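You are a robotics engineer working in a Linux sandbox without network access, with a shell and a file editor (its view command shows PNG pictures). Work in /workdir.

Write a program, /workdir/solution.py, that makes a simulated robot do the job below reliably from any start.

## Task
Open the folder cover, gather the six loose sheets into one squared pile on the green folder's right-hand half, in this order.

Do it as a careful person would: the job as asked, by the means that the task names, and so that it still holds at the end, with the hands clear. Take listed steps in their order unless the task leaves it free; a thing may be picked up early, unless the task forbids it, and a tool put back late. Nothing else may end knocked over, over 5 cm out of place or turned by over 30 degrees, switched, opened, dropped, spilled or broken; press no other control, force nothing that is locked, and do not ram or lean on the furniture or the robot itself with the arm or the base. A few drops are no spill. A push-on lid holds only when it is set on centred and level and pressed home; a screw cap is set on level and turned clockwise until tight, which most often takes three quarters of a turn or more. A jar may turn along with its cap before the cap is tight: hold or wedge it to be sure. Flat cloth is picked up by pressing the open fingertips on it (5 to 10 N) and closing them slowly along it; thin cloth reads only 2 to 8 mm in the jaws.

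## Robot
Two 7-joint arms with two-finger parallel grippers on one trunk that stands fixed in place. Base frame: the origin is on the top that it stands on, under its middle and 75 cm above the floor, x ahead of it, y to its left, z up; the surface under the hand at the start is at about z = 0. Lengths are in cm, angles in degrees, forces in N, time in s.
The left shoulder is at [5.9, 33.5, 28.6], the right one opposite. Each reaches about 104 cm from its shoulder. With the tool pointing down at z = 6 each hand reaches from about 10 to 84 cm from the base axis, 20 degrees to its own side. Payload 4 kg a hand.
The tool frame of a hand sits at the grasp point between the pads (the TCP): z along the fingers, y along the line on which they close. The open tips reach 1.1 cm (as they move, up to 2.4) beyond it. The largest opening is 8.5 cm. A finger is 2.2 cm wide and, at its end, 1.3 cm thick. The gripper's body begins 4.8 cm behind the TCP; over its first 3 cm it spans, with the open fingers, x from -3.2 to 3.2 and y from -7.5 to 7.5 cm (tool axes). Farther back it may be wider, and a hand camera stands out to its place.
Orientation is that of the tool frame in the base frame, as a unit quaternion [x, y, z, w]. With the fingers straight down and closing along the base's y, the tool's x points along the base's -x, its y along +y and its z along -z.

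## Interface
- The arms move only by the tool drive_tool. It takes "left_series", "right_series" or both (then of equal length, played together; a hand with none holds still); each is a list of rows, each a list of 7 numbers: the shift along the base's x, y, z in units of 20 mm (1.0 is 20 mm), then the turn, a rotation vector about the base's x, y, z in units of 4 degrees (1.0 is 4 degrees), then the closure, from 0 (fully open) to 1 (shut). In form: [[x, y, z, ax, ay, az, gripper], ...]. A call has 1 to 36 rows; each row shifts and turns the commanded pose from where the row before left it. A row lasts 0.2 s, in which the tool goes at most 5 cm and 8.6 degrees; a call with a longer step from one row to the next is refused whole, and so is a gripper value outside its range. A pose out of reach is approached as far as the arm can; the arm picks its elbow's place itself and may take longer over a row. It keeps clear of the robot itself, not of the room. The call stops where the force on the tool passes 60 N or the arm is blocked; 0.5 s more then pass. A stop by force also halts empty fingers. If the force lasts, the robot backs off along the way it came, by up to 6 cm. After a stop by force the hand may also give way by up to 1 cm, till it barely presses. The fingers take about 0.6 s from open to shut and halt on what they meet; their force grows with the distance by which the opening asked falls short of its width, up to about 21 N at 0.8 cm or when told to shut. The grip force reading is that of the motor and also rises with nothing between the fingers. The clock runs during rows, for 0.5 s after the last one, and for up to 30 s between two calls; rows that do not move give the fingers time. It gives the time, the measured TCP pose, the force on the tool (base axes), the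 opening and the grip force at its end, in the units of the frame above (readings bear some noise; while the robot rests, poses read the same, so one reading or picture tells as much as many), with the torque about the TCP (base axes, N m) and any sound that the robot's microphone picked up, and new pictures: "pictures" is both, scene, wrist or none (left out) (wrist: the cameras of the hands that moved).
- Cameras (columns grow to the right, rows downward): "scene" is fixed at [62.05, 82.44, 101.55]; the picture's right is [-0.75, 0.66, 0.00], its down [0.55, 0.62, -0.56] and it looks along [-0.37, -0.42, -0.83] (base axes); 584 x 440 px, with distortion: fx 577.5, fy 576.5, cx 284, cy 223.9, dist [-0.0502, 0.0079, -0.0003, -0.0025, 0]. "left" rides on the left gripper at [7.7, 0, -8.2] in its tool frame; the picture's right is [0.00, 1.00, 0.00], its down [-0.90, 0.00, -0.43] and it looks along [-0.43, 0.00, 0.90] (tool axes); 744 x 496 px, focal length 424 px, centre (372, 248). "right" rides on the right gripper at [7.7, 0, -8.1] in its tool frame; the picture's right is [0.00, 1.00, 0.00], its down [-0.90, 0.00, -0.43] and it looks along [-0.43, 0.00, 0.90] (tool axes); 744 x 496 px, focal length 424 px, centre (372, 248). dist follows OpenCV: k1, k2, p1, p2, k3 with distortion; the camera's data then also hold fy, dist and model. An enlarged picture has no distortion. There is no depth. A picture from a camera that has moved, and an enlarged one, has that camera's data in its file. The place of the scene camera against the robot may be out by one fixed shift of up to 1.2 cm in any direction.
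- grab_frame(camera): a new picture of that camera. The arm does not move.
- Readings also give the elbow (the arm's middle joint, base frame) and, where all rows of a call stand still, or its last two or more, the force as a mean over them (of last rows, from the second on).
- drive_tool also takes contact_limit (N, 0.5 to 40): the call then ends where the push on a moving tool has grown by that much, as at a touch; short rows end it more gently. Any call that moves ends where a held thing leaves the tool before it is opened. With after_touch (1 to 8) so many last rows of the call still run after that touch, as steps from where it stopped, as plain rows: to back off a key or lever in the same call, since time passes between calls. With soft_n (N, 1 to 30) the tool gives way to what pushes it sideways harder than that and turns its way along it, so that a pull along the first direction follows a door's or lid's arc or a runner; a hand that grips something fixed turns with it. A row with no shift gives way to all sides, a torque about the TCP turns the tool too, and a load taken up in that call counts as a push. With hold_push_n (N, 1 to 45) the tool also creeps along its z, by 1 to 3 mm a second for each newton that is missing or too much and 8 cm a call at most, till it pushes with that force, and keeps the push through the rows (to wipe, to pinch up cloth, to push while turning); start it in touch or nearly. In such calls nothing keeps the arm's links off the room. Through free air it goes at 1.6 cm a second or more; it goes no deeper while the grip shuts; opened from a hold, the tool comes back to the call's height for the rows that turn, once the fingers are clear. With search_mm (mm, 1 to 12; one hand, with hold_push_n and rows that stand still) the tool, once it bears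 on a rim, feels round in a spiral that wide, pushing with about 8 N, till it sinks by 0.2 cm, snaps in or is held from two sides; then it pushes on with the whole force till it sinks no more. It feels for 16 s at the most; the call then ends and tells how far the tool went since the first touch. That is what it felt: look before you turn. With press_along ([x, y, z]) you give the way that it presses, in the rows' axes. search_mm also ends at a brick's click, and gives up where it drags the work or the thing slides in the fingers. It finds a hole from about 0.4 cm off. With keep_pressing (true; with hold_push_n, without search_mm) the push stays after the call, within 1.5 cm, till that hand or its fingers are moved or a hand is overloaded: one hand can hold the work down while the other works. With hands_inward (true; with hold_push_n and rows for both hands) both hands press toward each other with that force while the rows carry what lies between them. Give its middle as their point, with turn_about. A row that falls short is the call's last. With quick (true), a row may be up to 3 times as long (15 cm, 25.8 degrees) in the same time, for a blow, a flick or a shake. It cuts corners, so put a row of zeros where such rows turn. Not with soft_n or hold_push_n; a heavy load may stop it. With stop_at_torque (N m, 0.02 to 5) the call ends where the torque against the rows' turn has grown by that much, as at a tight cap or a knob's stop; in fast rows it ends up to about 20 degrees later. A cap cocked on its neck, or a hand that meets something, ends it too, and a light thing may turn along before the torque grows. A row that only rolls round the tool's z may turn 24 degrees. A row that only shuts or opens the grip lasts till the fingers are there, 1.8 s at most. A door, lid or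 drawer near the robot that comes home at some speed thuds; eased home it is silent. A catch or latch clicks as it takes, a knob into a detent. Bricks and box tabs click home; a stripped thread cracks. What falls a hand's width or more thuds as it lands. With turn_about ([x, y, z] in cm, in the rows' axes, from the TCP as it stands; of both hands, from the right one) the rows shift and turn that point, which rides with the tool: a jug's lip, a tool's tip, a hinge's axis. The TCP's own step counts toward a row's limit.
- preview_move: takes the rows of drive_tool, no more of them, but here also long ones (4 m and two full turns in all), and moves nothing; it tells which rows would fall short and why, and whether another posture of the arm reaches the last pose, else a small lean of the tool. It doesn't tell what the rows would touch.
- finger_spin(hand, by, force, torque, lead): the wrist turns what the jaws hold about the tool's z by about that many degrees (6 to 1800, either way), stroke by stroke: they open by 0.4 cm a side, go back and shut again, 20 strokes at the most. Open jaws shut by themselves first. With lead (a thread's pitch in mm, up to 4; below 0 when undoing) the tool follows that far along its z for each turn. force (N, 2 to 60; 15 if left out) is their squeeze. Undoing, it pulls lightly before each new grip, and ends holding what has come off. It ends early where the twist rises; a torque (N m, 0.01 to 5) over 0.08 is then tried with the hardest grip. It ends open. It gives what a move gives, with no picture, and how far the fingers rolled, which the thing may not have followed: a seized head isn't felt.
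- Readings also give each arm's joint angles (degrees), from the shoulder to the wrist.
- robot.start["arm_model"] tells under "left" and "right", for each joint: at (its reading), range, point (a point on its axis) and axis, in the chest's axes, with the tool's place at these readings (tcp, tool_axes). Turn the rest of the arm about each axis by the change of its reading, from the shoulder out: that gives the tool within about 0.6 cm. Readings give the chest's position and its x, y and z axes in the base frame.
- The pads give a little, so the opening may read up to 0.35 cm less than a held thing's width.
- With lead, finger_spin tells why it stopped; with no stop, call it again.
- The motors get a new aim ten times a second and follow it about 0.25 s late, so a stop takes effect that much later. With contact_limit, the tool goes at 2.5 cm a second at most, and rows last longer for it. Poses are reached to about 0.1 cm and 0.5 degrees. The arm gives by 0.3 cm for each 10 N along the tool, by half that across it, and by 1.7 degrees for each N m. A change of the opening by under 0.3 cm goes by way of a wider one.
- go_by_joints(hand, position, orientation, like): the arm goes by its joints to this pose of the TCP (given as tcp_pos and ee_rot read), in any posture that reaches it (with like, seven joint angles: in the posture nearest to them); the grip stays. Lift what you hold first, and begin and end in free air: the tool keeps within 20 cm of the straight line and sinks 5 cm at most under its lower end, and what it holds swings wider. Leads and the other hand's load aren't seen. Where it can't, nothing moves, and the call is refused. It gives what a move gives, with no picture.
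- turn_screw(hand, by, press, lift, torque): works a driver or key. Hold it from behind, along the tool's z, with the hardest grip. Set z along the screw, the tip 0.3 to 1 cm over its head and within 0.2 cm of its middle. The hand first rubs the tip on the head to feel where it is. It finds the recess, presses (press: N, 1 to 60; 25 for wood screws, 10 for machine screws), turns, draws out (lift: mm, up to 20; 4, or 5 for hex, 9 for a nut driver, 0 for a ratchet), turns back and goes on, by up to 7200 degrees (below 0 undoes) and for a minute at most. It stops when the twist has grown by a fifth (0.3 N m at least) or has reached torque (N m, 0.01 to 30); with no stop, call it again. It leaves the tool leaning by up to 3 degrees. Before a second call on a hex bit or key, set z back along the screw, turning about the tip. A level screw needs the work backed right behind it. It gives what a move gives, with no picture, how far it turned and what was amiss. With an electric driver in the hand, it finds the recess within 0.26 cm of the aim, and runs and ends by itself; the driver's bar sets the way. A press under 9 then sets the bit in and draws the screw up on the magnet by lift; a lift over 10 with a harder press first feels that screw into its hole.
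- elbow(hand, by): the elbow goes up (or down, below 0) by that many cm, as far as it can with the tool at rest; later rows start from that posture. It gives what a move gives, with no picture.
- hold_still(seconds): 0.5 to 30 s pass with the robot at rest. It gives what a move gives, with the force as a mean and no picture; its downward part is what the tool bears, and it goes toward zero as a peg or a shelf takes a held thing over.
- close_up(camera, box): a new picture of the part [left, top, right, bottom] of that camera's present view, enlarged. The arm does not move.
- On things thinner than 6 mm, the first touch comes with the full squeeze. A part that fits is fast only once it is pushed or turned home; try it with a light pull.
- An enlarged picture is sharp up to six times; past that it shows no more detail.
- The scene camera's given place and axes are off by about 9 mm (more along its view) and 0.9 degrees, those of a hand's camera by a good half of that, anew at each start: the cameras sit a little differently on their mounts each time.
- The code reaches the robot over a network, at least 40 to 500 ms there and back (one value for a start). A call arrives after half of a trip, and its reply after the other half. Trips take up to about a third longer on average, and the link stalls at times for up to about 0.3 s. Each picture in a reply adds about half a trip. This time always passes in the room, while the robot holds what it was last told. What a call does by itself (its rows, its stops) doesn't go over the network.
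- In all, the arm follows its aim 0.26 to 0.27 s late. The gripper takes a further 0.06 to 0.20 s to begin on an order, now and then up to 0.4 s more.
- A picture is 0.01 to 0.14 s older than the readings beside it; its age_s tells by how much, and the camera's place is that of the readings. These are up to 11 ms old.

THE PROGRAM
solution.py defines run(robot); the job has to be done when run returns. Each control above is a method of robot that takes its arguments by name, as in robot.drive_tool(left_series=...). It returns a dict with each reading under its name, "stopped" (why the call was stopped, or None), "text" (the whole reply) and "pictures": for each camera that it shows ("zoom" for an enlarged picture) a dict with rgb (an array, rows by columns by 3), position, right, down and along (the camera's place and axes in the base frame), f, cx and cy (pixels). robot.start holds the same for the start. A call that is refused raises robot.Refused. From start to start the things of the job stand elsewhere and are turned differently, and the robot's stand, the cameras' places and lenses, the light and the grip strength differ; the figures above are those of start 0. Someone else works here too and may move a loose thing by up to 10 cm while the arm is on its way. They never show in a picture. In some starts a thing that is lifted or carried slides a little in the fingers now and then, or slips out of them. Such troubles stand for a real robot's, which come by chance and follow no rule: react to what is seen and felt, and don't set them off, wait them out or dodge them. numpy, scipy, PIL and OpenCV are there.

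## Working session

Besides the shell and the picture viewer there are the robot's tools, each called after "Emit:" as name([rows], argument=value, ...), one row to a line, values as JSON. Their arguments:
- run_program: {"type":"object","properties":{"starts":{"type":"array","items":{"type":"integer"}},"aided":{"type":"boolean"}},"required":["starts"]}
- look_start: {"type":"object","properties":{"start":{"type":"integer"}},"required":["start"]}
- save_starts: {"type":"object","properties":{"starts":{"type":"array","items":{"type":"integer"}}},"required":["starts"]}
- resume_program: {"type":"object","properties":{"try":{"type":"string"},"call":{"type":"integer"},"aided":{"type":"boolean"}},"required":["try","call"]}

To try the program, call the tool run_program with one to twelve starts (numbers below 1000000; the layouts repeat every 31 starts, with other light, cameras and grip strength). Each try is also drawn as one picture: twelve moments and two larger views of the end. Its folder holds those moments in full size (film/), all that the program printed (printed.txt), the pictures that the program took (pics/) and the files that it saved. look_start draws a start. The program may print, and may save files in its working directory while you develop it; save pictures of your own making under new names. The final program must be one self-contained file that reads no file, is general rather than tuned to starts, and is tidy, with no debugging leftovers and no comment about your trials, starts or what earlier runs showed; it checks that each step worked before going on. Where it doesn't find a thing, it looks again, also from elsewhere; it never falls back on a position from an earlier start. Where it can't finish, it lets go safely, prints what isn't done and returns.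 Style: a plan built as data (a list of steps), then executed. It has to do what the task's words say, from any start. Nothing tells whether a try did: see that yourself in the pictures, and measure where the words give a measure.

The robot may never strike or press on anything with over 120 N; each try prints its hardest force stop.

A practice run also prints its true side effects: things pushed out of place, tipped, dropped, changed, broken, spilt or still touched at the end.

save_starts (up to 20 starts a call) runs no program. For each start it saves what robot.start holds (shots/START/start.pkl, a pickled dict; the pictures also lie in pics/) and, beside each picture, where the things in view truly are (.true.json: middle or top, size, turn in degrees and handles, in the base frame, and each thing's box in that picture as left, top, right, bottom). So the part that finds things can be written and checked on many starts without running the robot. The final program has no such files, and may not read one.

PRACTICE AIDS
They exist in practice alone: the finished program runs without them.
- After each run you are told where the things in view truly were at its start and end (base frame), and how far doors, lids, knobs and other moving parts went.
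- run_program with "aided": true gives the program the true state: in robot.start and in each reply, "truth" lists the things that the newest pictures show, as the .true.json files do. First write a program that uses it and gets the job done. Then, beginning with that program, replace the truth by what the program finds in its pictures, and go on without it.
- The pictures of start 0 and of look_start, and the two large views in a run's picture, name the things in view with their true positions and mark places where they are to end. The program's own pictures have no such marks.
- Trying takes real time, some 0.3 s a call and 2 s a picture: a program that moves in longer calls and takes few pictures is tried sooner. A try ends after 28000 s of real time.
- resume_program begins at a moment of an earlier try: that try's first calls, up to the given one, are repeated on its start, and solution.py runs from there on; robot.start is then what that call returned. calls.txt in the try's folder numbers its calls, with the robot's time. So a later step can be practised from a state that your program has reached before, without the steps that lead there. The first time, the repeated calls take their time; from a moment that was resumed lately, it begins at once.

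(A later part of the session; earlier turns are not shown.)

Emit:
run_program(starts=[344,350,354,351,357,368,346,352,353,355])

```text
start 344: the program ran to its end; ended at 586 s after 230 calls; force stops 0; side effects: none; picture: runs/042_start344/film.png
truly, at the start (base frame, cm): folder cover middle [29.8, 63.0, 0.4], turned to -0.3 degrees (shut 0.0, open 180.0); sheet of paper middle [47.8, 36.5, 0.0]; sheet of paper middle [51.6, 21.7, 0.0]; sheet of paper middle [52.9, 0.3, 0.0]; sheet of paper middle [53.2, 10.4, 0.1]; sheet of paper middle [43.0, 28.5, 0.1]; sheet of paper middle [42.9, 7.8, 0.1]; green folder middle [29.3, 63.3, 0.3], turned 155.0 degrees; right monitor screen middle [47.0, -19.8, 25.2], turned to 1.6 degrees (shut 0.0, open 12.0); right monitor dimmer key middle [29.7, -16.9, 11.8], slid to -0.0 (shut 0.0, open 0.2); right monitor brighter key middle [27.5, -16.8, 11.7], slid to -0.0 (shut 0.0, open 0.2); right monitor middle [48.2, -21.9, 17.3], turned 177.0 degrees; right monitor power key middle [24.9, -16.7, 11.6], slid to -0.0 (shut 0.0, open 0.2); computer tower middle [79.6, -5.0, 17.0], turned -92.0 degrees; paper clip middle [50.3, -16.2, 1.2], turned 177.0 degrees; right mouse right button middle [54.4, -21.3, 3.3], slid to -0.0 (shut 0.0, open 0.1)
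truly, at the end (base frame, cm): folder cover middle [36.4, 52.9, 0.3], turned to 179.0 degrees (shut 0.0, open 180.0); sheet of paper middle [36.8, 29.5, 0.1]; sheet of paper middle [36.8, 29.4, 0.2]; sheet of paper middle [36.9, 29.3, 0.2]; sheet of paper middle [36.8, 29.3, 0.3]; green folder middle [36.7, 29.0, 0.3], turned -89.0 degrees; right monitor power key middle [24.9, -16.7, 11.6], slid to -0.0 (shut 0.0, open 0.2); right monitor brighter key middle [27.5, -16.8, 11.7], slid to -0.0 (shut 0.0, open 0.2); right monitor dimmer key middle [29.7, -16.9, 11.8], slid to -0.0 (shut 0.0, open 0.2); right mouse cord middle [42.0, -21.4, 1.3]; right monitor screen middle [47.0, -19.8, 25.2], turned to 1.6 degrees (shut 0.0, open 12.0); right monitor middle [48.2, -21.9, 17.3], turned 177.0 degrees; paper clip middle [50.3, -16.2, 1.2], turned 177.0 degrees; mouse cord plug middle [47.8, -23.9, 1.5], turned -4.0 degrees
truly, parts that move: folder cover turns from 0 (shut) to 180 (open) degrees: -0.3 at the start, -0.3 to -0.3 on the way, -0.3 at the end; right monitor screen turns from 0 (shut) to 12 (open) degrees: 1.6 at the start, 1.6 to 1.6 on the way, 1.6 at the end; right monitor dimmer key slides from 0 (shut) to 2 (open) mm: -0 at the start, -0 to -0 on the way, -0 at the end; right monitor brighter key slides from 0 (shut) to 2 (open) mm: -0 at the start, -0 to -0 on the way, -0 at the end; right monitor power key slides from 0 (shut) to 2 (open) mm: -0 at the start, -0 to -0 on the way, -0 at the end; right mouse right button slides from 0 (shut) to 1 (open) mm: -0 at the start, -0 to -0 on the way, -0 at the end; left monitor power key slides from 0 (shut) to 2 (open) mm: -0 at the start, -0 to -0 on the way, -0 at the end; left monitor brighter key slides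 from 0 (shut) to 2 (open) mm: -0 at the start, -0 to -0 on the way, -0 at the end
Step: draw the farthest sheets in
Step: push the sheets out of the way
Step: clear a place for the folder
Step: turn the folder between the hands
Step: open the cover
Step: push the ends of the sheets together
Step: turn the sheets straight
Step: keep the sheets away from the robot
Step: square the pile
Step: bring the pile over the folder's corner
Step: slip the folder under the pile
Step: slide the pile to the middle of the folder's right-hand half
Done: the cover is open and the squared pile lies on the folder's right-hand half.

start 350: the program ran to its end; ended at 681 s after 243 calls; force stops 0; side effects: none; picture: runs/042_start350/film.png
truly, at the start (base frame, cm): folder cover middle [31.5, 40.2, 0.4], turned to -0.3 degrees (shut 0.0, open 180.0); sheet of paper middle [42.8, 11.5, 0.0]; sheet of paper middle [46.6, -3.3, 0.0]; sheet of paper middle [47.9, -24.7, 0.0]; sheet of paper middle [48.2, -14.6, 0.1]; sheet of paper middle [38.0, 3.5, 0.1]; sheet of paper middle [37.9, -17.2, 0.1]; green folder middle [31.5, 40.8, 0.3], turned 90.0 degrees; left monitor screen middle [63.5, 45.4, 25.3], turned to 0.0 degrees (shut 0.0, open 12.0); left monitor tilt joint middle [66.5, 45.6, 26.2], turned to 1.7 degrees (shut -5.0, open 22.0); left monitor power key middle [62.6, 22.7, 12.5], slid to -0.0 (shut 0.0, open 0.2); left monitor height slide middle [69.2, 46.1, 26.3], slid to 4.82 (shut 0.0, open 10.0); left monitor brighter key middle [62.4, 25.3, 12.5], slid to -0.0 (shut 0.0, open 0.2); left monitor dimmer key middle [62.3, 27.5, 12.5], slid to -0.0 (shut 0.0, open 0.2)
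truly, at the end (base frame, cm): folder cover middle [35.3, 46.2, 0.3], turned to 179.0 degrees (shut 0.0, open 180.0); sheet of paper middle [35.5, 22.6, 0.1]; sheet of paper middle [35.5, 22.6, 0.2]; sheet of paper middle [35.5, 22.6, 0.3]; sheet of paper middle [35.5, 22.5, 0.3]; green folder middle [35.5, 22.2, 0.3], turned -90.0 degrees; left monitor power key middle [62.6, 22.7, 12.5], slid to -0.0 (shut 0.0, open 0.2); left monitor brighter key middle [62.4, 25.3, 12.5], slid to -0.0 (shut 0.0, open 0.2); left monitor dimmer key middle [62.3, 27.5, 12.5], slid to -0.0 (shut 0.0, open 0.2); left monitor screen middle [63.5, 45.4, 25.3], turned to 0.0 degrees (shut 0.0, open 12.0); left monitor tilt joint middle [66.5, 45.6, 26.2], turned to 1.7 degrees (shut -5.0, open 22.0); right monitor brighter key middle [22.5, -41.8, 11.7], slid to -0.0 (shut 0.0, open 0.2); right monitor dimmer key middle [24.7, -41.9, 11.8], slid to -0.0 (shut 0.0, open 0.2); left monitor height slide middle [69.2, 46.1, 26.3], slid to 4.82 (shut 0.0, open 10.0)
truly, parts that move: folder cover turns from 0 (shut) to 180 (open) degrees: -0.3 at the start, -0.3 to -0.3 on the way, -0.3 at the end; left monitor screen turns from 0 (shut) to 12 (open) degrees: 0 at the start, 0 to 0 on the way, 0 at the end; left monitor tilt joint turns from -5 (shut) to 22 (open) degrees: 1.7 at the start, 1.7 to 1.7 on the way, 1.7 at the end; left monitor power key slides from 0 (shut) to 2 (open) mm: -0 at the start, -0 to -0 on the way, -0 at the end; left monitor height slide slides from 0 (shut) to 100 (open) mm: 48.2 at the start, 48.2 to 48.2 on the way, 48.2 at the end; left monitor brighter key slides from 0 (shut) to 2 (open) mm: -0 at the start, -0 to -0 on the way, -0 at the end; left monitor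 dimmer key slides from 0 (shut) to 2 (open) mm: -0 at the start, -0 to -0 on the way, -0 at the end; right monitor brighter key slides from 0 (shut) to 2 (open) mm: -0 at the start, -0 to -0 on the way, -0 at the end
Step: draw the farthest sheets in
Step: push the sheets out of the way
Step: slide the folder clear of the sheets
Step: clear a place for the folder
Step: turn the folder between the hands
Step: turn the folder between the hands
Step: open the cover
Step: push the ends of the sheets together
Step: turn the sheets straight
Step: square the pile
Step: bring the pile over the folder's corner
Step: slip the folder under the pile
Step: slide the pile to the middle of the folder's right-hand half
Done: the cover is open and the squared pile lies on the folder's right-hand half.

start 354: the program ran to its end; ended at 686 s after 249 calls; force stops 0; side effects: none; picture: runs/042_start354/film.png
truly, at the start (base frame, cm): folder cover middle [31.8, 39.6, 0.4], turned to -0.3 degrees (shut 0.0, open 180.0); sheet of paper middle [42.8, 11.5, 0.0]; sheet of paper middle [46.6, -3.3, 0.0]; sheet of paper middle [47.9, -24.7, 0.0]; sheet of paper middle [48.2, -14.6, 0.1]; sheet of paper middle [38.0, 3.5, 0.1]; sheet of paper middle [37.9, -17.2, 0.1]; green folder middle [32.2, 40.1, 0.3], turned 45.0 degrees; left monitor screen middle [63.5, 45.4, 25.3], turned to 0.0 degrees (shut 0.0, open 12.0); left monitor tilt joint middle [66.5, 45.6, 26.2], turned to 1.7 degrees (shut -5.0, open 22.0); left monitor power key middle [62.6, 22.7, 12.5], slid to -0.0 (shut 0.0, open 0.2); left monitor height slide middle [69.2, 46.1, 26.3], slid to 4.82 (shut 0.0, open 10.0); left monitor brighter key middle [62.4, 25.3, 12.5], slid to -0.0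 (shut 0.0, open 0.2); left monitor dimmer key middle [62.3, 27.5, 12.5], slid to -0.0 (shut 0.0, open 0.2)
truly, at the end (base frame, cm): folder cover middle [36.9, 46.9, 0.3], turned to 179.0 degrees (shut 0.0, open 180.0); sheet of paper middle [37.2, 22.8, 0.2]; sheet of paper middle [37.2, 22.9, 0.2]; sheet of paper middle [37.2, 22.9, 0.3]; sheet of paper middle [37.2, 22.8, 0.3]; green folder middle [37.2, 23.0, 0.3], turned -89.0 degrees; left monitor power key middle [62.6, 22.7, 12.5], slid to -0.0 (shut 0.0, open 0.2); left monitor brighter key middle [62.4, 25.3, 12.5], slid to -0.0 (shut 0.0, open 0.2); left monitor dimmer key middle [62.3, 27.5, 12.5], slid to -0.0 (shut 0.0, open 0.2); left monitor screen middle [63.5, 45.4, 25.3], turned to 0.0 degrees (shut 0.0, open 12.0); left monitor tilt joint middle [66.5, 45.6, 26.2], turned to 1.7 degrees (shut -5.0, open 22.0); left monitor height slide middle [69.2, 46.1, 26.3], slid to 4.82 (shut 0.0, open 10.0)
truly, parts that move: folder cover turns from 0 (shut) to 180 (open) degrees: -0.3 at the start, -0.3 to -0.3 on the way, -0.3 at the end; left monitor screen turns from 0 (shut) to 12 (open) degrees: 0 at the start, 0 to 0 on the way, 0 at the end; left monitor tilt joint turns from -5 (shut) to 22 (open) degrees: 1.7 at the start, 1.7 to 1.7 on the way, 1.7 at the end; left monitor power key slides from 0 (shut) to 2 (open) mm: -0 at the start, -0 to -0 on the way, -0 at the end; left monitor height slide slides from 0 (shut) to 100 (open) mm: 48.2 at the start, 48.2 to 48.2 on the way, 48.2 at the end; left monitor brighter key slides from 0 (shut) to 2 (open) mm: -0 at the start, -0 to -0 on the way, -0 at the end; left monitor dimmer key slides from 0 (shut) to 2 (open) mm: -0 at the start,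 -0 to -0 on the way, -0 at the end; right monitor screen turns from 0 (shut) to 12 (open) degrees: 1.6 at the start, 1.6 to 1.6 on the way, 1.6 at the end
Step: draw the farthest sheets in
Step: push the sheets out of the way
Step: slide the folder clear of the sheets
Step: clear a place for the folder
Step: clear a place for the folder
Step: turn the folder between the hands
Step: open the cover
Step: push the ends of the sheets together
Step: turn the sheets straight
Step: square the pile
Step: bring the pile over the folder's corner
Step: slip the folder under the pile
Step: slide the pile to the middle of the folder's right-hand half
Done: the cover is open and the squared pile lies on the folder's right-hand half.

start 351: the program ran to its end; ended at 714 s after 256 calls; force stops 0; side effects: none; picture: runs/042_start351/film.png
truly, at the start (base frame, cm): folder cover middle [29.1, 40.8, 0.4], turned to -0.3 degrees (shut 0.0, open 180.0); sheet of paper middle [42.8, 11.5, 0.0]; sheet of paper middle [46.6, -3.3, 0.0]; sheet of paper middle [47.9, -24.7, 0.0]; sheet of paper middle [48.2, -14.6, 0.1]; sheet of paper middle [38.0, 3.5, 0.1]; sheet of paper middle [37.9, -17.2, 0.1]; green folder middle [28.5, 40.8, 0.3], turned 178.0 degrees; left monitor screen middle [63.5, 45.4, 25.3], turned to 0.0 degrees (shut 0.0, open 12.0); left monitor power key middle [62.6, 22.7, 12.5], slid to -0.0 (shut 0.0, open 0.2); left monitor middle [67.3, 46.0, 17.3], turned -87.0 degrees
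truly, at the end (base frame, cm): folder cover middle [37.1, 47.0, 0.3], turned to 179.0 degrees (shut 0.0, open 180.0); sheet of paper middle [37.4, 23.0, 0.1]; sheet of paper middle [37.6, 23.0, 0.3]; sheet of paper middle [37.3, 22.9, 0.3]; sheet of paper middle [37.4, 22.8, 0.5]; green folder middle [37.3, 23.1, 0.3], turned -89.0 degrees; left monitor power key middle [62.6, 22.7, 12.5], slid to -0.0 (shut 0.0, open 0.2); left monitor brighter key middle [62.4, 25.3, 12.5], slid to -0.0 (shut 0.0, open 0.2); left monitor dimmer key middle [62.3, 27.5, 12.5], slid to -0.0 (shut 0.0, open 0.2); left monitor screen middle [63.5, 45.4, 25.3], turned to 0.0 degrees (shut 0.0, open 12.0)
truly, parts that move: folder cover turns from 0 (shut) to 180 (open) degrees: -0.3 at the start, -0.3 to -0.3 on the way, -0.3 at the end; left monitor screen turns from 0 (shut) to 12 (open) degrees: 0 at the start, 0 to 0 on the way, 0 at the end; left monitor power key slides from 0 (shut) to 2 (open) mm: -0 at the start, -0 to -0 on the way, -0 at the end; left monitor dimmer key slides from 0 (shut) to 2 (open) mm: -0 at the start, -0 to -0 on the way, -0 at the end; left monitor brighter key slides from 0 (shut) to 2 (open) mm: -0 at the start, -0 to -0 on the way, -0 at the end; right mouse right button slides from 0 (shut) to 1 (open) mm: -0 at the start, -0 to -0 on the way, -0 at the end; right monitor screen turns from 0 (shut) to 12 (open) degrees: 1.6 at the start, 1.6 to 1.6 on the way, 1.6 at the end; keypad enter key slides from 0 (shut) to 3 (open) mm: -0 at the start, -0 to -0 on the way, -0 at the end
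Step: draw the farthest sheets in
Step: push the sheets out of the way
Step: slide the folder clear of the sheets
Step: clear a place for the folder
Step: turn the folder between the hands
Step: open the cover
Step: push the ends of the sheets together
Step: turn the sheets straight
Step: turn the sheets straight
Step: square the pile
Step: bring the pile over the folder's corner
Step: slip the folder under the pile
Step: slide the pile to the middle of the folder's right-hand half
Done: the cover is open and the squared pile lies on the folder's right-hand half.

start 357: the program ran to its end; ended at 648 s after 228 calls; force stops 0; side effects: none; picture: runs/042_start357/film.png
truly, at the start (base frame, cm): folder cover middle [31.7, 40.7, 0.4], turned to -0.3 degrees (shut 0.0, open 180.0); sheet of paper middle [42.8, 11.5, 0.0]; sheet of paper middle [46.6, -3.3, 0.0]; sheet of paper middle [47.9, -24.7, 0.0]; sheet of paper middle [48.2, -14.6, 0.1]; sheet of paper middle [38.0, 3.5, 0.1]; sheet of paper middle [37.9, -17.2, 0.1]; green folder middle [31.1, 40.6, 0.3], turned -171.0 degrees; left monitor screen middle [63.5, 45.4, 25.3], turned to 0.0 degrees (shut 0.0, open 12.0); left monitor brighter key middle [62.4, 25.3, 12.5], slid to -0.0 (shut 0.0, open 0.2); left monitor tilt joint middle [66.5, 45.6, 26.2], turned to 1.7 degrees (shut -5.0, open 22.0); left monitor dimmer key middle [62.3, 27.5, 12.5], slid to -0.0 (shut 0.0, open 0.2); left monitor height slide middle [69.2, 46.1, 26.3], slid to 4.82 (shut 0.0, open 10.0); right ctrl key middle [70.1, 1.9, 4.1], slid to -0.0 (shut 0.0, open 0.3)
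truly, at the end (base frame, cm): folder cover middle [36.5, 46.7, 0.3], turned to 179.0 degrees (shut 0.0, open 180.0); sheet of paper middle [37.0, 22.8, 0.1]; sheet of paper middle [37.1, 22.7, 0.2]; sheet of paper middle [37.0, 22.7, 0.3]; sheet of paper middle [37.0, 22.7, 0.3]; green folder middle [36.8, 22.8, 0.3], turned -89.0 degrees; left monitor power key middle [62.6, 22.7, 12.5], slid to -0.0 (shut 0.0, open 0.2); left monitor brighter key middle [62.4, 25.3, 12.5], slid to -0.0 (shut 0.0, open 0.2); left monitor dimmer key middle [62.3, 27.5, 12.5], slid to -0.0 (shut 0.0, open 0.2); left monitor screen middle [63.5, 45.4, 25.3], turned to 0.0 degrees (shut 0.0, open 12.0); left monitor tilt joint middle [66.5, 45.6, 26.2], turned to 1.7 degrees (shut -5.0, open 22.0); left monitor height slide middle [69.2, 46.1, 26.3], slid to 4.82 (shut 0.0, open 10.0)
truly, parts that move: folder cover turns from 0 (shut) to 180 (open) degrees: -0.3 at the start, -0.3 to -0.3 on the way, -0.3 at the end; left monitor screen turns from 0 (shut) to 12 (open) degrees: 0 at the start, 0 to 0 on the way, 0 at the end; left monitor brighter key slides from 0 (shut) to 2 (open) mm: -0 at the start, -0 to -0 on the way, -0 at the end; left monitor tilt joint turns from -5 (shut) to 22 (open) degrees: 1.7 at the start, 1.7 to 1.7 on the way, 1.7 at the end; left monitor dimmer key slides from 0 (shut) to 2 (open) mm: -0 at the start, -0 to -0 on the way, -0 at the end; left monitor height slide slides from 0 (shut) to 100 (open) mm: 48.2 at the start, 48.2 to 48.2 on the way, 48.2 at the end; right ctrl key slides from 0 (shut) to 3 (open) mm: -0 at the start, -0 to -0 on the way, -0 at the end; left monitor power key slides from 0 (shut) to 2 (open) mm: -0 at the start, -0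 to -0 on the way, -0 at the end
Step: draw the farthest sheets in
Step: push the sheets out of the way
Step: slide the folder clear of the sheets
Step: clear a place for the folder
Step: turn the folder between the hands
Step: open the cover
Step: push the ends of the sheets together
Step: turn the sheets straight
Step: square the pile
Step: bring the pile over the folder's corner
Step: slip the folder under the pile
Step: slide the pile to the middle of the folder's right-hand half
Done: the cover is open and the squared pile lies on the folder's right-hand half.

start 368: the program ran to its end; ended at 865 s after 283 calls; force stops 0; side effects: none; picture: runs/042_start368/film.png
truly, at the start (base frame, cm): folder cover middle [32.6, 42.4, 0.4], turned to -0.3 degrees (shut 0.0, open 180.0); sheet of paper middle [42.8, 11.5, 0.0]; sheet of paper middle [46.6, -3.3, 0.0]; sheet of paper middle [47.9, -24.7, 0.0]; sheet of paper middle [48.2, -14.6, 0.1]; sheet of paper middle [38.0, 3.5, 0.1]; sheet of paper middle [37.9, -17.2, 0.1]; green folder middle [32.6, 41.8, 0.3], turned -82.0 degrees; left monitor screen middle [63.5, 45.4, 25.3], turned to 0.0 degrees (shut 0.0, open 12.0); left monitor tilt joint middle [66.5, 45.6, 26.2], turned to 1.7 degrees (shut -5.0, open 22.0); left monitor height slide middle [69.2, 46.1, 26.3], slid to 4.82 (shut 0.0, open 10.0); left monitor power key middle [62.6, 22.7, 12.5], slid to -0.0 (shut 0.0, open 0.2); left monitor brighter key middle [62.4, 25.3, 12.5], slid to -0.0 (shut 0.0, open 0.2); left monitor dimmer key middle [62.3, 27.5, 12.5], slid to -0.0 (shut 0.0, open 0.2)
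truly, at the end (base frame, cm): folder cover middle [36.5, 46.6, 0.3], turned to 179.0 degrees (shut 0.0, open 180.0); sheet of paper middle [36.8, 22.9, 0.2]; sheet of paper middle [36.8, 22.9, 0.3]; sheet of paper middle [36.8, 22.9, 0.3]; green folder middle [36.7, 22.7, 0.3], turned -89.0 degrees; left monitor screen middle [63.5, 45.4, 25.3], turned to 0.0 degrees (shut 0.0, open 12.0); left monitor tilt joint middle [66.5, 45.6, 26.2], turned to 1.7 degrees (shut -5.0, open 22.0); left monitor height slide middle [69.2, 46.1, 26.3], slid to 4.82 (shut 0.0, open 10.0)
truly, parts that move: folder cover turns from 0 (shut) to 180 (open) degrees: -0.3 at the start, -0.3 to -0.3 on the way, -0.3 at the end; left monitor screen turns from 0 (shut) to 12 (open) degrees: 0 at the start, 0 to 0 on the way, 0 at the end; left monitor tilt joint turns from -5 (shut) to 22 (open) degrees: 1.7 at the start, 1.7 to 1.7 on the way, 1.7 at the end; left monitor height slide slides from 0 (shut) to 100 (open) mm: 48.2 at the start, 48.2 to 48.2 on the way, 48.2 at the end; left monitor power key slides from 0 (shut) to 2 (open) mm: -0 at the start, -0 to -0 on the way, -0 at the end; left monitor brighter key slides from 0 (shut) to 2 (open) mm: -0 at the start, -0 to -0 on the way, -0 at the end; left monitor dimmer key slides from 0 (shut) to 2 (open) mm: -0 at the start, -0 to -0 on the way, -0 at the end; right mouse right button slides from 0 (shut) to 1 (open) mm: -0 at the start, -0 to -0 on the way, -0 at the end
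Step: draw the farthest sheets in
Step: push the sheets out of the way
Step: slide the folder clear of the sheets
Step: clear a place for the folder
Step: turn the folder between the hands
Step: open the cover
Step: push the ends of the sheets together
Step: turn the sheets straight
Step: turn the sheets straight
Step: square the pile
Step: square the pile
Step: bring the pile over the folder's corner
Step: slip the folder under the pile
Step: slide the pile to the middle of the folder's right-hand half
Done: the cover is open and the squared pile lies on the folder's right-hand half.

start 346: the program ran to its end; ended at 606 s after 221 calls; force stops 0; side effects: none; picture: runs/042_start346/film.png
truly, at the start (base frame, cm): folder cover middle [27.4, 68.0, 0.4], turned to -0.3 degrees (shut 0.0, open 180.0); sheet of paper middle [47.8, 36.5, 0.0]; sheet of paper middle [51.6, 21.7, 0.0]; sheet of paper middle [52.9, 0.3, 0.0]; sheet of paper middle [53.2, 10.4, 0.1]; sheet of paper middle [43.0, 28.5, 0.1]; sheet of paper middle [42.9, 7.8, 0.1]; green folder middle [27.7, 67.4, 0.3], turned -58.0 degrees; right monitor screen middle [47.0, -19.8, 25.2], turned to 1.6 degrees (shut 0.0, open 12.0); right monitor height slide middle [48.0, -24.6, 26.2], slid to 4.67 (shut 0.0, open 10.0); right monitor middle [48.2, -21.9, 17.3], turned 177.0 degrees; computer tower middle [79.6, -5.0, 17.0], turned -92.0 degrees; paper clip middle [50.3, -16.2, 1.2], turned 177.0 degrees; right mouse right button middle [54.4, -21.3, 3.3], slid to -0.0 (shut 0.0, open 0.1); right mouse cord middle [42.0, -21.4, 1.3]; tall cardboard box middle [62.8, -39.0, 27.2], turned 180.0 degrees
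truly, at the end (base frame, cm): folder cover middle [36.3, 53.3, 0.3], turned to 179.0 degrees (shut 0.0, open 180.0); sheet of paper middle [36.5, 29.7, 0.1]; sheet of paper middle [36.5, 29.6, 0.2]; sheet of paper middle [36.6, 29.6, 0.3]; sheet of paper middle [36.6, 29.5, 0.3]; green folder middle [36.5, 29.3, 0.3], turned -89.0 degrees; right monitor power key middle [24.9, -16.7, 11.6], slid to -0.0 (shut 0.0, open 0.2); right monitor brighter key middle [27.5, -16.8, 11.7], slid to -0.0 (shut 0.0, open 0.2); right monitor dimmer key middle [29.7, -16.9, 11.8], slid to -0.0 (shut 0.0, open 0.2); right mouse cord middle [42.0, -21.4, 1.3]; right monitor screen middle [47.0, -19.8, 25.2], turned to 1.6 degrees (shut 0.0, open 12.0); right monitor height slide middle [48.0, -24.6, 26.2], slid to 4.67 (shut 0.0, open 10.0); right monitor middle [48.2, -21.9, 17.3], turned 177.0 degrees; paper clip middle [50.3, -16.2, 1.2], turned 177.0 degrees; mouse cord plug middle [47.8, -23.9, 1.5], turned -4.0 degrees
truly, parts that move: folder cover turns from 0 (shut) to 180 (open) degrees: -0.3 at the start, -0.3 to -0.3 on the way, -0.3 at the end; right monitor screen turns from 0 (shut) to 12 (open) degrees: 1.6 at the start, 1.6 to 1.6 on the way, 1.6 at the end; right monitor height slide slides from 0 (shut) to 100 (open) mm: 46.7 at the start, 46.7 to 46.7 on the way, 46.7 at the end; right mouse right button slides from 0 (shut) to 1 (open) mm: -0 at the start, -0 to -0 on the way, -0 at the end; left monitor screen turns from 0 (shut) to 12 (open) degrees: 0 at the start, 0 to 0 on the way, 0 at the end; left monitor tilt joint turns from -5 (shut) to 22 (open) degrees: 1.7 at the start, 1.7 to 1.7 on the way, 1.7 at the end; left monitor height slide slides from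 0 (shut) to 100 (open) mm: 48.2 at the start, 48.2 to 48.2 on the way, 48.2 at the end; right monitor dimmer key slides from 0 (shut) to 2 (open) mm: -0 at the start, -0 to -0 on the way, -0 at the end
Step: draw the farthest sheets in
Step: push the sheets out of the way
Step: clear a place for the folder
Step: turn the folder between the hands
Step: open the cover
Step: push the ends of the sheets together
Step: turn the sheets straight
Step: square the pile
Step: bring the pile over the folder's corner
Step: slip the folder under the pile
Step: slide the pile to the middle of the folder's right-hand half
Done: the cover is open and the squared pile lies on the folder's right-hand half.

start 352: the program ran to its end; ended at 711 s after 255 calls; force stops 0; side effects: none; picture: runs/042_start352/film.png
truly, at the start (base frame, cm): folder cover middle [28.9, 66.1, 0.4], turned to -0.3 degrees (shut 0.0, open 180.0); sheet of paper middle [47.8, 36.5, 0.0]; sheet of paper middle [51.6, 21.7, 0.0]; sheet of paper middle [52.9, 0.3, 0.0]; sheet of paper middle [53.2, 10.4, 0.1]; sheet of paper middle [43.0, 28.5, 0.1]; sheet of paper middle [42.9, 7.8, 0.1]; green folder middle [28.6, 66.6, 0.3], turned 127.0 degrees; right monitor screen middle [47.0, -19.8, 25.2], turned to 1.6 degrees (shut 0.0, open 12.0); right monitor height slide middle [48.0, -24.6, 26.2], slid to 4.67 (shut 0.0, open 10.0); right monitor dimmer key middle [29.7, -16.9, 11.8], slid to -0.0 (shut 0.0, open 0.2); right monitor brighter key middle [27.5, -16.8, 11.7], slid to -0.0 (shut 0.0, open 0.2); right monitor middle [48.2, -21.9, 17.3], turned 177.0 degrees; paper clip middle [50.3, -16.2, 1.2], turned 177.0 degrees; right mouse cord middle [42.0, -21.4, 1.3];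 right mouse right button middle [54.4, -21.3, 3.3], slid to -0.0 (shut 0.0, open 0.1)
truly, at the end (base frame, cm): folder cover middle [36.7, 51.6, 0.3], turned to 179.0 degrees (shut 0.0, open 180.0); sheet of paper middle [37.2, 27.6, 0.2]; sheet of paper middle [37.2, 27.7, 0.3]; green folder middle [36.9, 27.6, 0.3], turned -89.0 degrees; right monitor power key middle [24.9, -16.7, 11.6], slid to -0.0 (shut 0.0, open 0.2); right monitor brighter key middle [27.5, -16.8, 11.7], slid to -0.0 (shut 0.0, open 0.2); right mouse cord middle [42.0, -21.4, 1.3]; right monitor screen middle [47.0, -19.8, 25.2], turned to 1.6 degrees (shut 0.0, open 12.0); right monitor height slide middle [48.0, -24.6, 26.2], slid to 4.67 (shut 0.0, open 10.0); right monitor middle [48.2, -21.9, 17.3], turned 177.0 degrees; paper clip middle [50.3, -16.2, 1.2], turned 177.0 degrees
truly, parts that move: folder cover turns from 0 (shut) to 180 (open) degrees: -0.3 at the start, -0.3 to -0.3 on the way, -0.3 at the end; right monitor screen turns from 0 (shut) to 12 (open) degrees: 1.6 at the start, 1.6 to 1.6 on the way, 1.6 at the end; right monitor height slide slides from 0 (shut) to 100 (open) mm: 46.7 at the start, 46.7 to 46.7 on the way, 46.7 at the end; right monitor dimmer key slides from 0 (shut) to 2 (open) mm: -0 at the start, -0 to -0 on the way, -0 at the end; right monitor brighter key slides from 0 (shut) to 2 (open) mm: -0 at the start, -0 to -0 on the way, -0 at the end; right mouse right button slides from 0 (shut) to 1 (open) mm: -0 at the start, -0 to -0 on the way, -0 at the end; left monitor screen turns from 0 (shut) to 12 (open) degrees: 0 at the start, 0 to 0 on the way, 0 at the end; left monitor tilt joint turns from -5 (shut) to 22 (open) degrees: 1.7 at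 the start, 1.7 to 1.7 on the way, 1.7 at the end
Step: draw the farthest sheets in
Step: push the sheets out of the way
Step: clear a place for the folder
Step: turn the folder between the hands
Step: turn the folder between the hands
Step: open the cover
Step: push the ends of the sheets together
Step: keep the folder clear of the sheets
Step: turn the sheets straight
Step: square the pile
Step: set the open folder beside the pile
Step: bring the pile over the folder's corner
Step: slip the folder under the pile
Step: slide the pile to the middle of the folder's right-hand half
Done: the cover is open and the squared pile lies on the folder's right-hand half.

start 353: the program ran to its end; ended at 663 s after 244 calls; force stops 0; side effects: none; picture: runs/042_start353/film.png
truly, at the start (base frame, cm): folder cover middle [25.8, 63.7, 0.4], turned to -0.3 degrees (shut 0.0, open 180.0); sheet of paper middle [47.8, 36.5, 0.0]; sheet of paper middle [51.6, 21.7, 0.0]; sheet of paper middle [52.9, 0.3, 0.0]; sheet of paper middle [53.2, 10.4, 0.1]; sheet of paper middle [43.0, 28.5, 0.1]; sheet of paper middle [42.9, 7.8, 0.1]; green folder middle [26.2, 63.3, 0.3], turned -46.0 degrees; right monitor screen middle [47.0, -19.8, 25.2], turned to 1.6 degrees (shut 0.0, open 12.0); right monitor height slide middle [48.0, -24.6, 26.2], slid to 4.67 (shut 0.0, open 10.0); right monitor dimmer key middle [29.7, -16.9, 11.8], slid to -0.0 (shut 0.0, open 0.2); right monitor brighter key middle [27.5, -16.8, 11.7], slid to -0.0 (shut 0.0, open 0.2); right monitor middle [48.2, -21.9, 17.3], turned 177.0 degrees; paper clip middle [50.3, -16.2, 1.2], turned 177.0 degrees; right mouse cord middle [42.0, -21.4, 1.3]; right mouse right button middle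 [54.4, -21.3, 3.3], slid to -0.0 (shut 0.0, open 0.1)
truly, at the end (base frame, cm): folder cover middle [35.0, 50.9, 0.3], turned to 179.0 degrees (shut 0.0, open 180.0); sheet of paper middle [35.2, 26.5, 0.2]; sheet of paper middle [35.2, 26.8, 0.3]; sheet of paper middle [35.2, 26.6, 0.3]; green folder middle [35.2, 27.0, 0.3], turned -90.0 degrees; right mouse cord middle [42.0, -21.4, 1.3]; right monitor screen middle [47.0, -19.8, 25.2], turned to 1.6 degrees (shut 0.0, open 12.0); right monitor height slide middle [48.0, -24.6, 26.2], slid to 4.67 (shut 0.0, open 10.0); right monitor middle [48.2, -21.9, 17.3], turned 177.0 degrees; paper clip middle [50.3, -16.2, 1.2], turned 177.0 degrees
truly, parts that move: folder cover turns from 0 (shut) to 180 (open) degrees: -0.3 at the start, -0.3 to -0.3 on the way, -0.3 at the end; right monitor screen turns from 0 (shut) to 12 (open) degrees: 1.6 at the start, 1.6 to 1.6 on the way, 1.6 at the end; right monitor height slide slides from 0 (shut) to 100 (open) mm: 46.7 at the start, 46.7 to 46.7 on the way, 46.7 at the end; right monitor dimmer key slides from 0 (shut) to 2 (open) mm: -0 at the start, -0 to -0 on the way, -0 at the end; right monitor brighter key slides from 0 (shut) to 2 (open) mm: -0 at the start, -0 to -0 on the way, -0 at the end; right mouse right button slides from 0 (shut) to 1 (open) mm: -0 at the start, -0 to -0 on the way, -0 at the end; left monitor power key slides from 0 (shut) to 2 (open) mm: -0 at the start, -0 to -0 on the way, -0 at the end; left monitor brighter key slides from 0 (shut) to 2 (open) mm: -0 at the start, -0 to -0 on the way, -0 at the end
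Step: draw the farthest sheets in
Step: push the sheets out of the way
Step: clear a place for the folder
Step: turn the folder between the hands
Step: open the cover
Step: push the ends of the sheets together
Step: turn the sheets straight
Step: square the pile
Step: set the open folder beside the pile
Step: bring the pile over the folder's corner
Step: slip the folder under the pile
Step: slide the pile to the middle of the folder's right-hand half
Step: slide the pile to the middle of the folder's right-hand half
Done: the cover is open and the squared pile lies on the folder's right-hand half.

start 355: the program ran to its end; ended at 731 s after 257 calls; force stops 0; side effects: none; picture: runs/042_start355/film.png
truly, at the start (base frame, cm): folder cover middle [24.8, 63.4, 0.4], turned to -0.3 degrees (shut 0.0, open 180.0); sheet of paper middle [47.8, 36.5, 0.0]; sheet of paper middle [51.6, 21.7, 0.0]; sheet of paper middle [52.9, 0.3, 0.0]; sheet of paper middle [53.2, 10.4, 0.1]; sheet of paper middle [43.0, 28.5, 0.1]; sheet of paper middle [42.9, 7.8, 0.1]; green folder middle [24.4, 62.9, 0.3], turned -128.0 degrees; right monitor screen middle [47.0, -19.8, 25.2], turned to 1.6 degrees (shut 0.0, open 12.0); right monitor middle [48.2, -21.9, 17.3], turned 177.0 degrees; computer tower middle [79.6, -5.0, 17.0], turned -92.0 degrees; paper clip middle [50.3, -16.2, 1.2], turned 177.0 degrees; right mouse right button middle [54.4, -21.3, 3.3], slid to -0.0 (shut 0.0, open 0.1); right mouse cord middle [42.0, -21.4, 1.3]
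truly, at the end (base frame, cm): folder cover middle [36.0, 52.6, 0.3], turned to 179.0 degrees (shut 0.0, open 180.0); sheet of paper middle [36.9, 28.8, 0.1]; sheet of paper middle [36.9, 28.7, 0.2]; sheet of paper middle [36.9, 28.8, 0.2]; sheet of paper middle [36.9, 28.8, 0.3]; sheet of paper middle [36.9, 28.7, 0.3]; green folder middle [36.6, 28.6, 0.3], turned -89.0 degrees; right monitor power key middle [24.9, -16.7, 11.6], slid to -0.0 (shut 0.0, open 0.2); right monitor brighter key middle [27.5, -16.8, 11.7], slid to -0.0 (shut 0.0, open 0.2); right monitor dimmer key middle [29.7, -16.9, 11.8], slid to -0.0 (shut 0.0, open 0.2); right mouse cord middle [42.0, -21.4, 1.3]; right monitor screen middle [47.0, -19.8, 25.2], turned to 1.6 degrees (shut 0.0, open 12.0); right monitor middle [48.2, -21.9, 17.3], turned 177.0 degrees; paper clip middle [50.3, -16.2, 1.2], turned 177.0 degrees; mouse cord plug middle [47.8, -23.9, 1.5], turned -4.0 degrees
truly, parts that move: folder cover turns from 0 (shut) to 180 (open) degrees: -0.3 at the start, -0.3 to -0.3 on the way, -0.3 at the end; right monitor screen turns from 0 (shut) to 12 (open) degrees: 1.6 at the start, 1.6 to 1.6 on the way, 1.6 at the end; right mouse right button slides from 0 (shut) to 1 (open) mm: -0 at the start, -0 to -0 on the way, -0 at the end; left monitor screen turns from 0 (shut) to 12 (open) degrees: 0 at the start, 0 to 0 on the way, 0 at the end; right monitor power key slides from 0 (shut) to 2 (open) mm: -0 at the start, -0 to -0 on the way, -0 at the end; right monitor brighter key slides from 0 (shut) to 2 (open) mm: -0 at the start, -0 to -0 on the way, -0 at the end; right monitor dimmer key slides from 0 (shut) to 2 (open) mm: -0 at the start, -0 to -0 on the way, -0 at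 the end; right mouse wheel turns from 0 (shut) to 360 (open) degrees: 0 at the start, 0 to 0 on the way, 0 at the end
Step: draw the farthest sheets in
Step: push the sheets out of the way
Step: slide the folder clear of the sheets
Step: clear a place for the folder
Step: turn the folder between the hands
Step: open the cover
Step: push the ends of the sheets together
Step: keep the folder clear of the sheets
Step: turn the sheets straight
Step: square the pile
Step: set the open folder beside the pile
Step: bring the pile over the folder's corner
Step: slip the folder under the pile
Step: slide the pile to the middle of the folder's right-hand half
Done: the cover is open and the squared pile lies on the folder's right-hand half.
```

```bash
cd /workdir; ls; ls runs | tail -30; diff solution.py dev/old/sol_v2.py && echo same; wc solution.py
```

```text
dev
pics
runs
shots
solution.py
start0
036_start25
037_start15
037_start2
037_start25
037_start28
037_start6
037_start7
038_start313
038_start314
038_start318
038_start319
038_start323
038_start329
038_start330
038_start331
038_start336
038_start340
039_start313
040_start313
041_start313
042_start344
042_start346
042_start350
042_start351
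042_start352
042_start353
042_start354
042_start355
042_start357
042_start368
same
  898  5187 43267 solution.py
```

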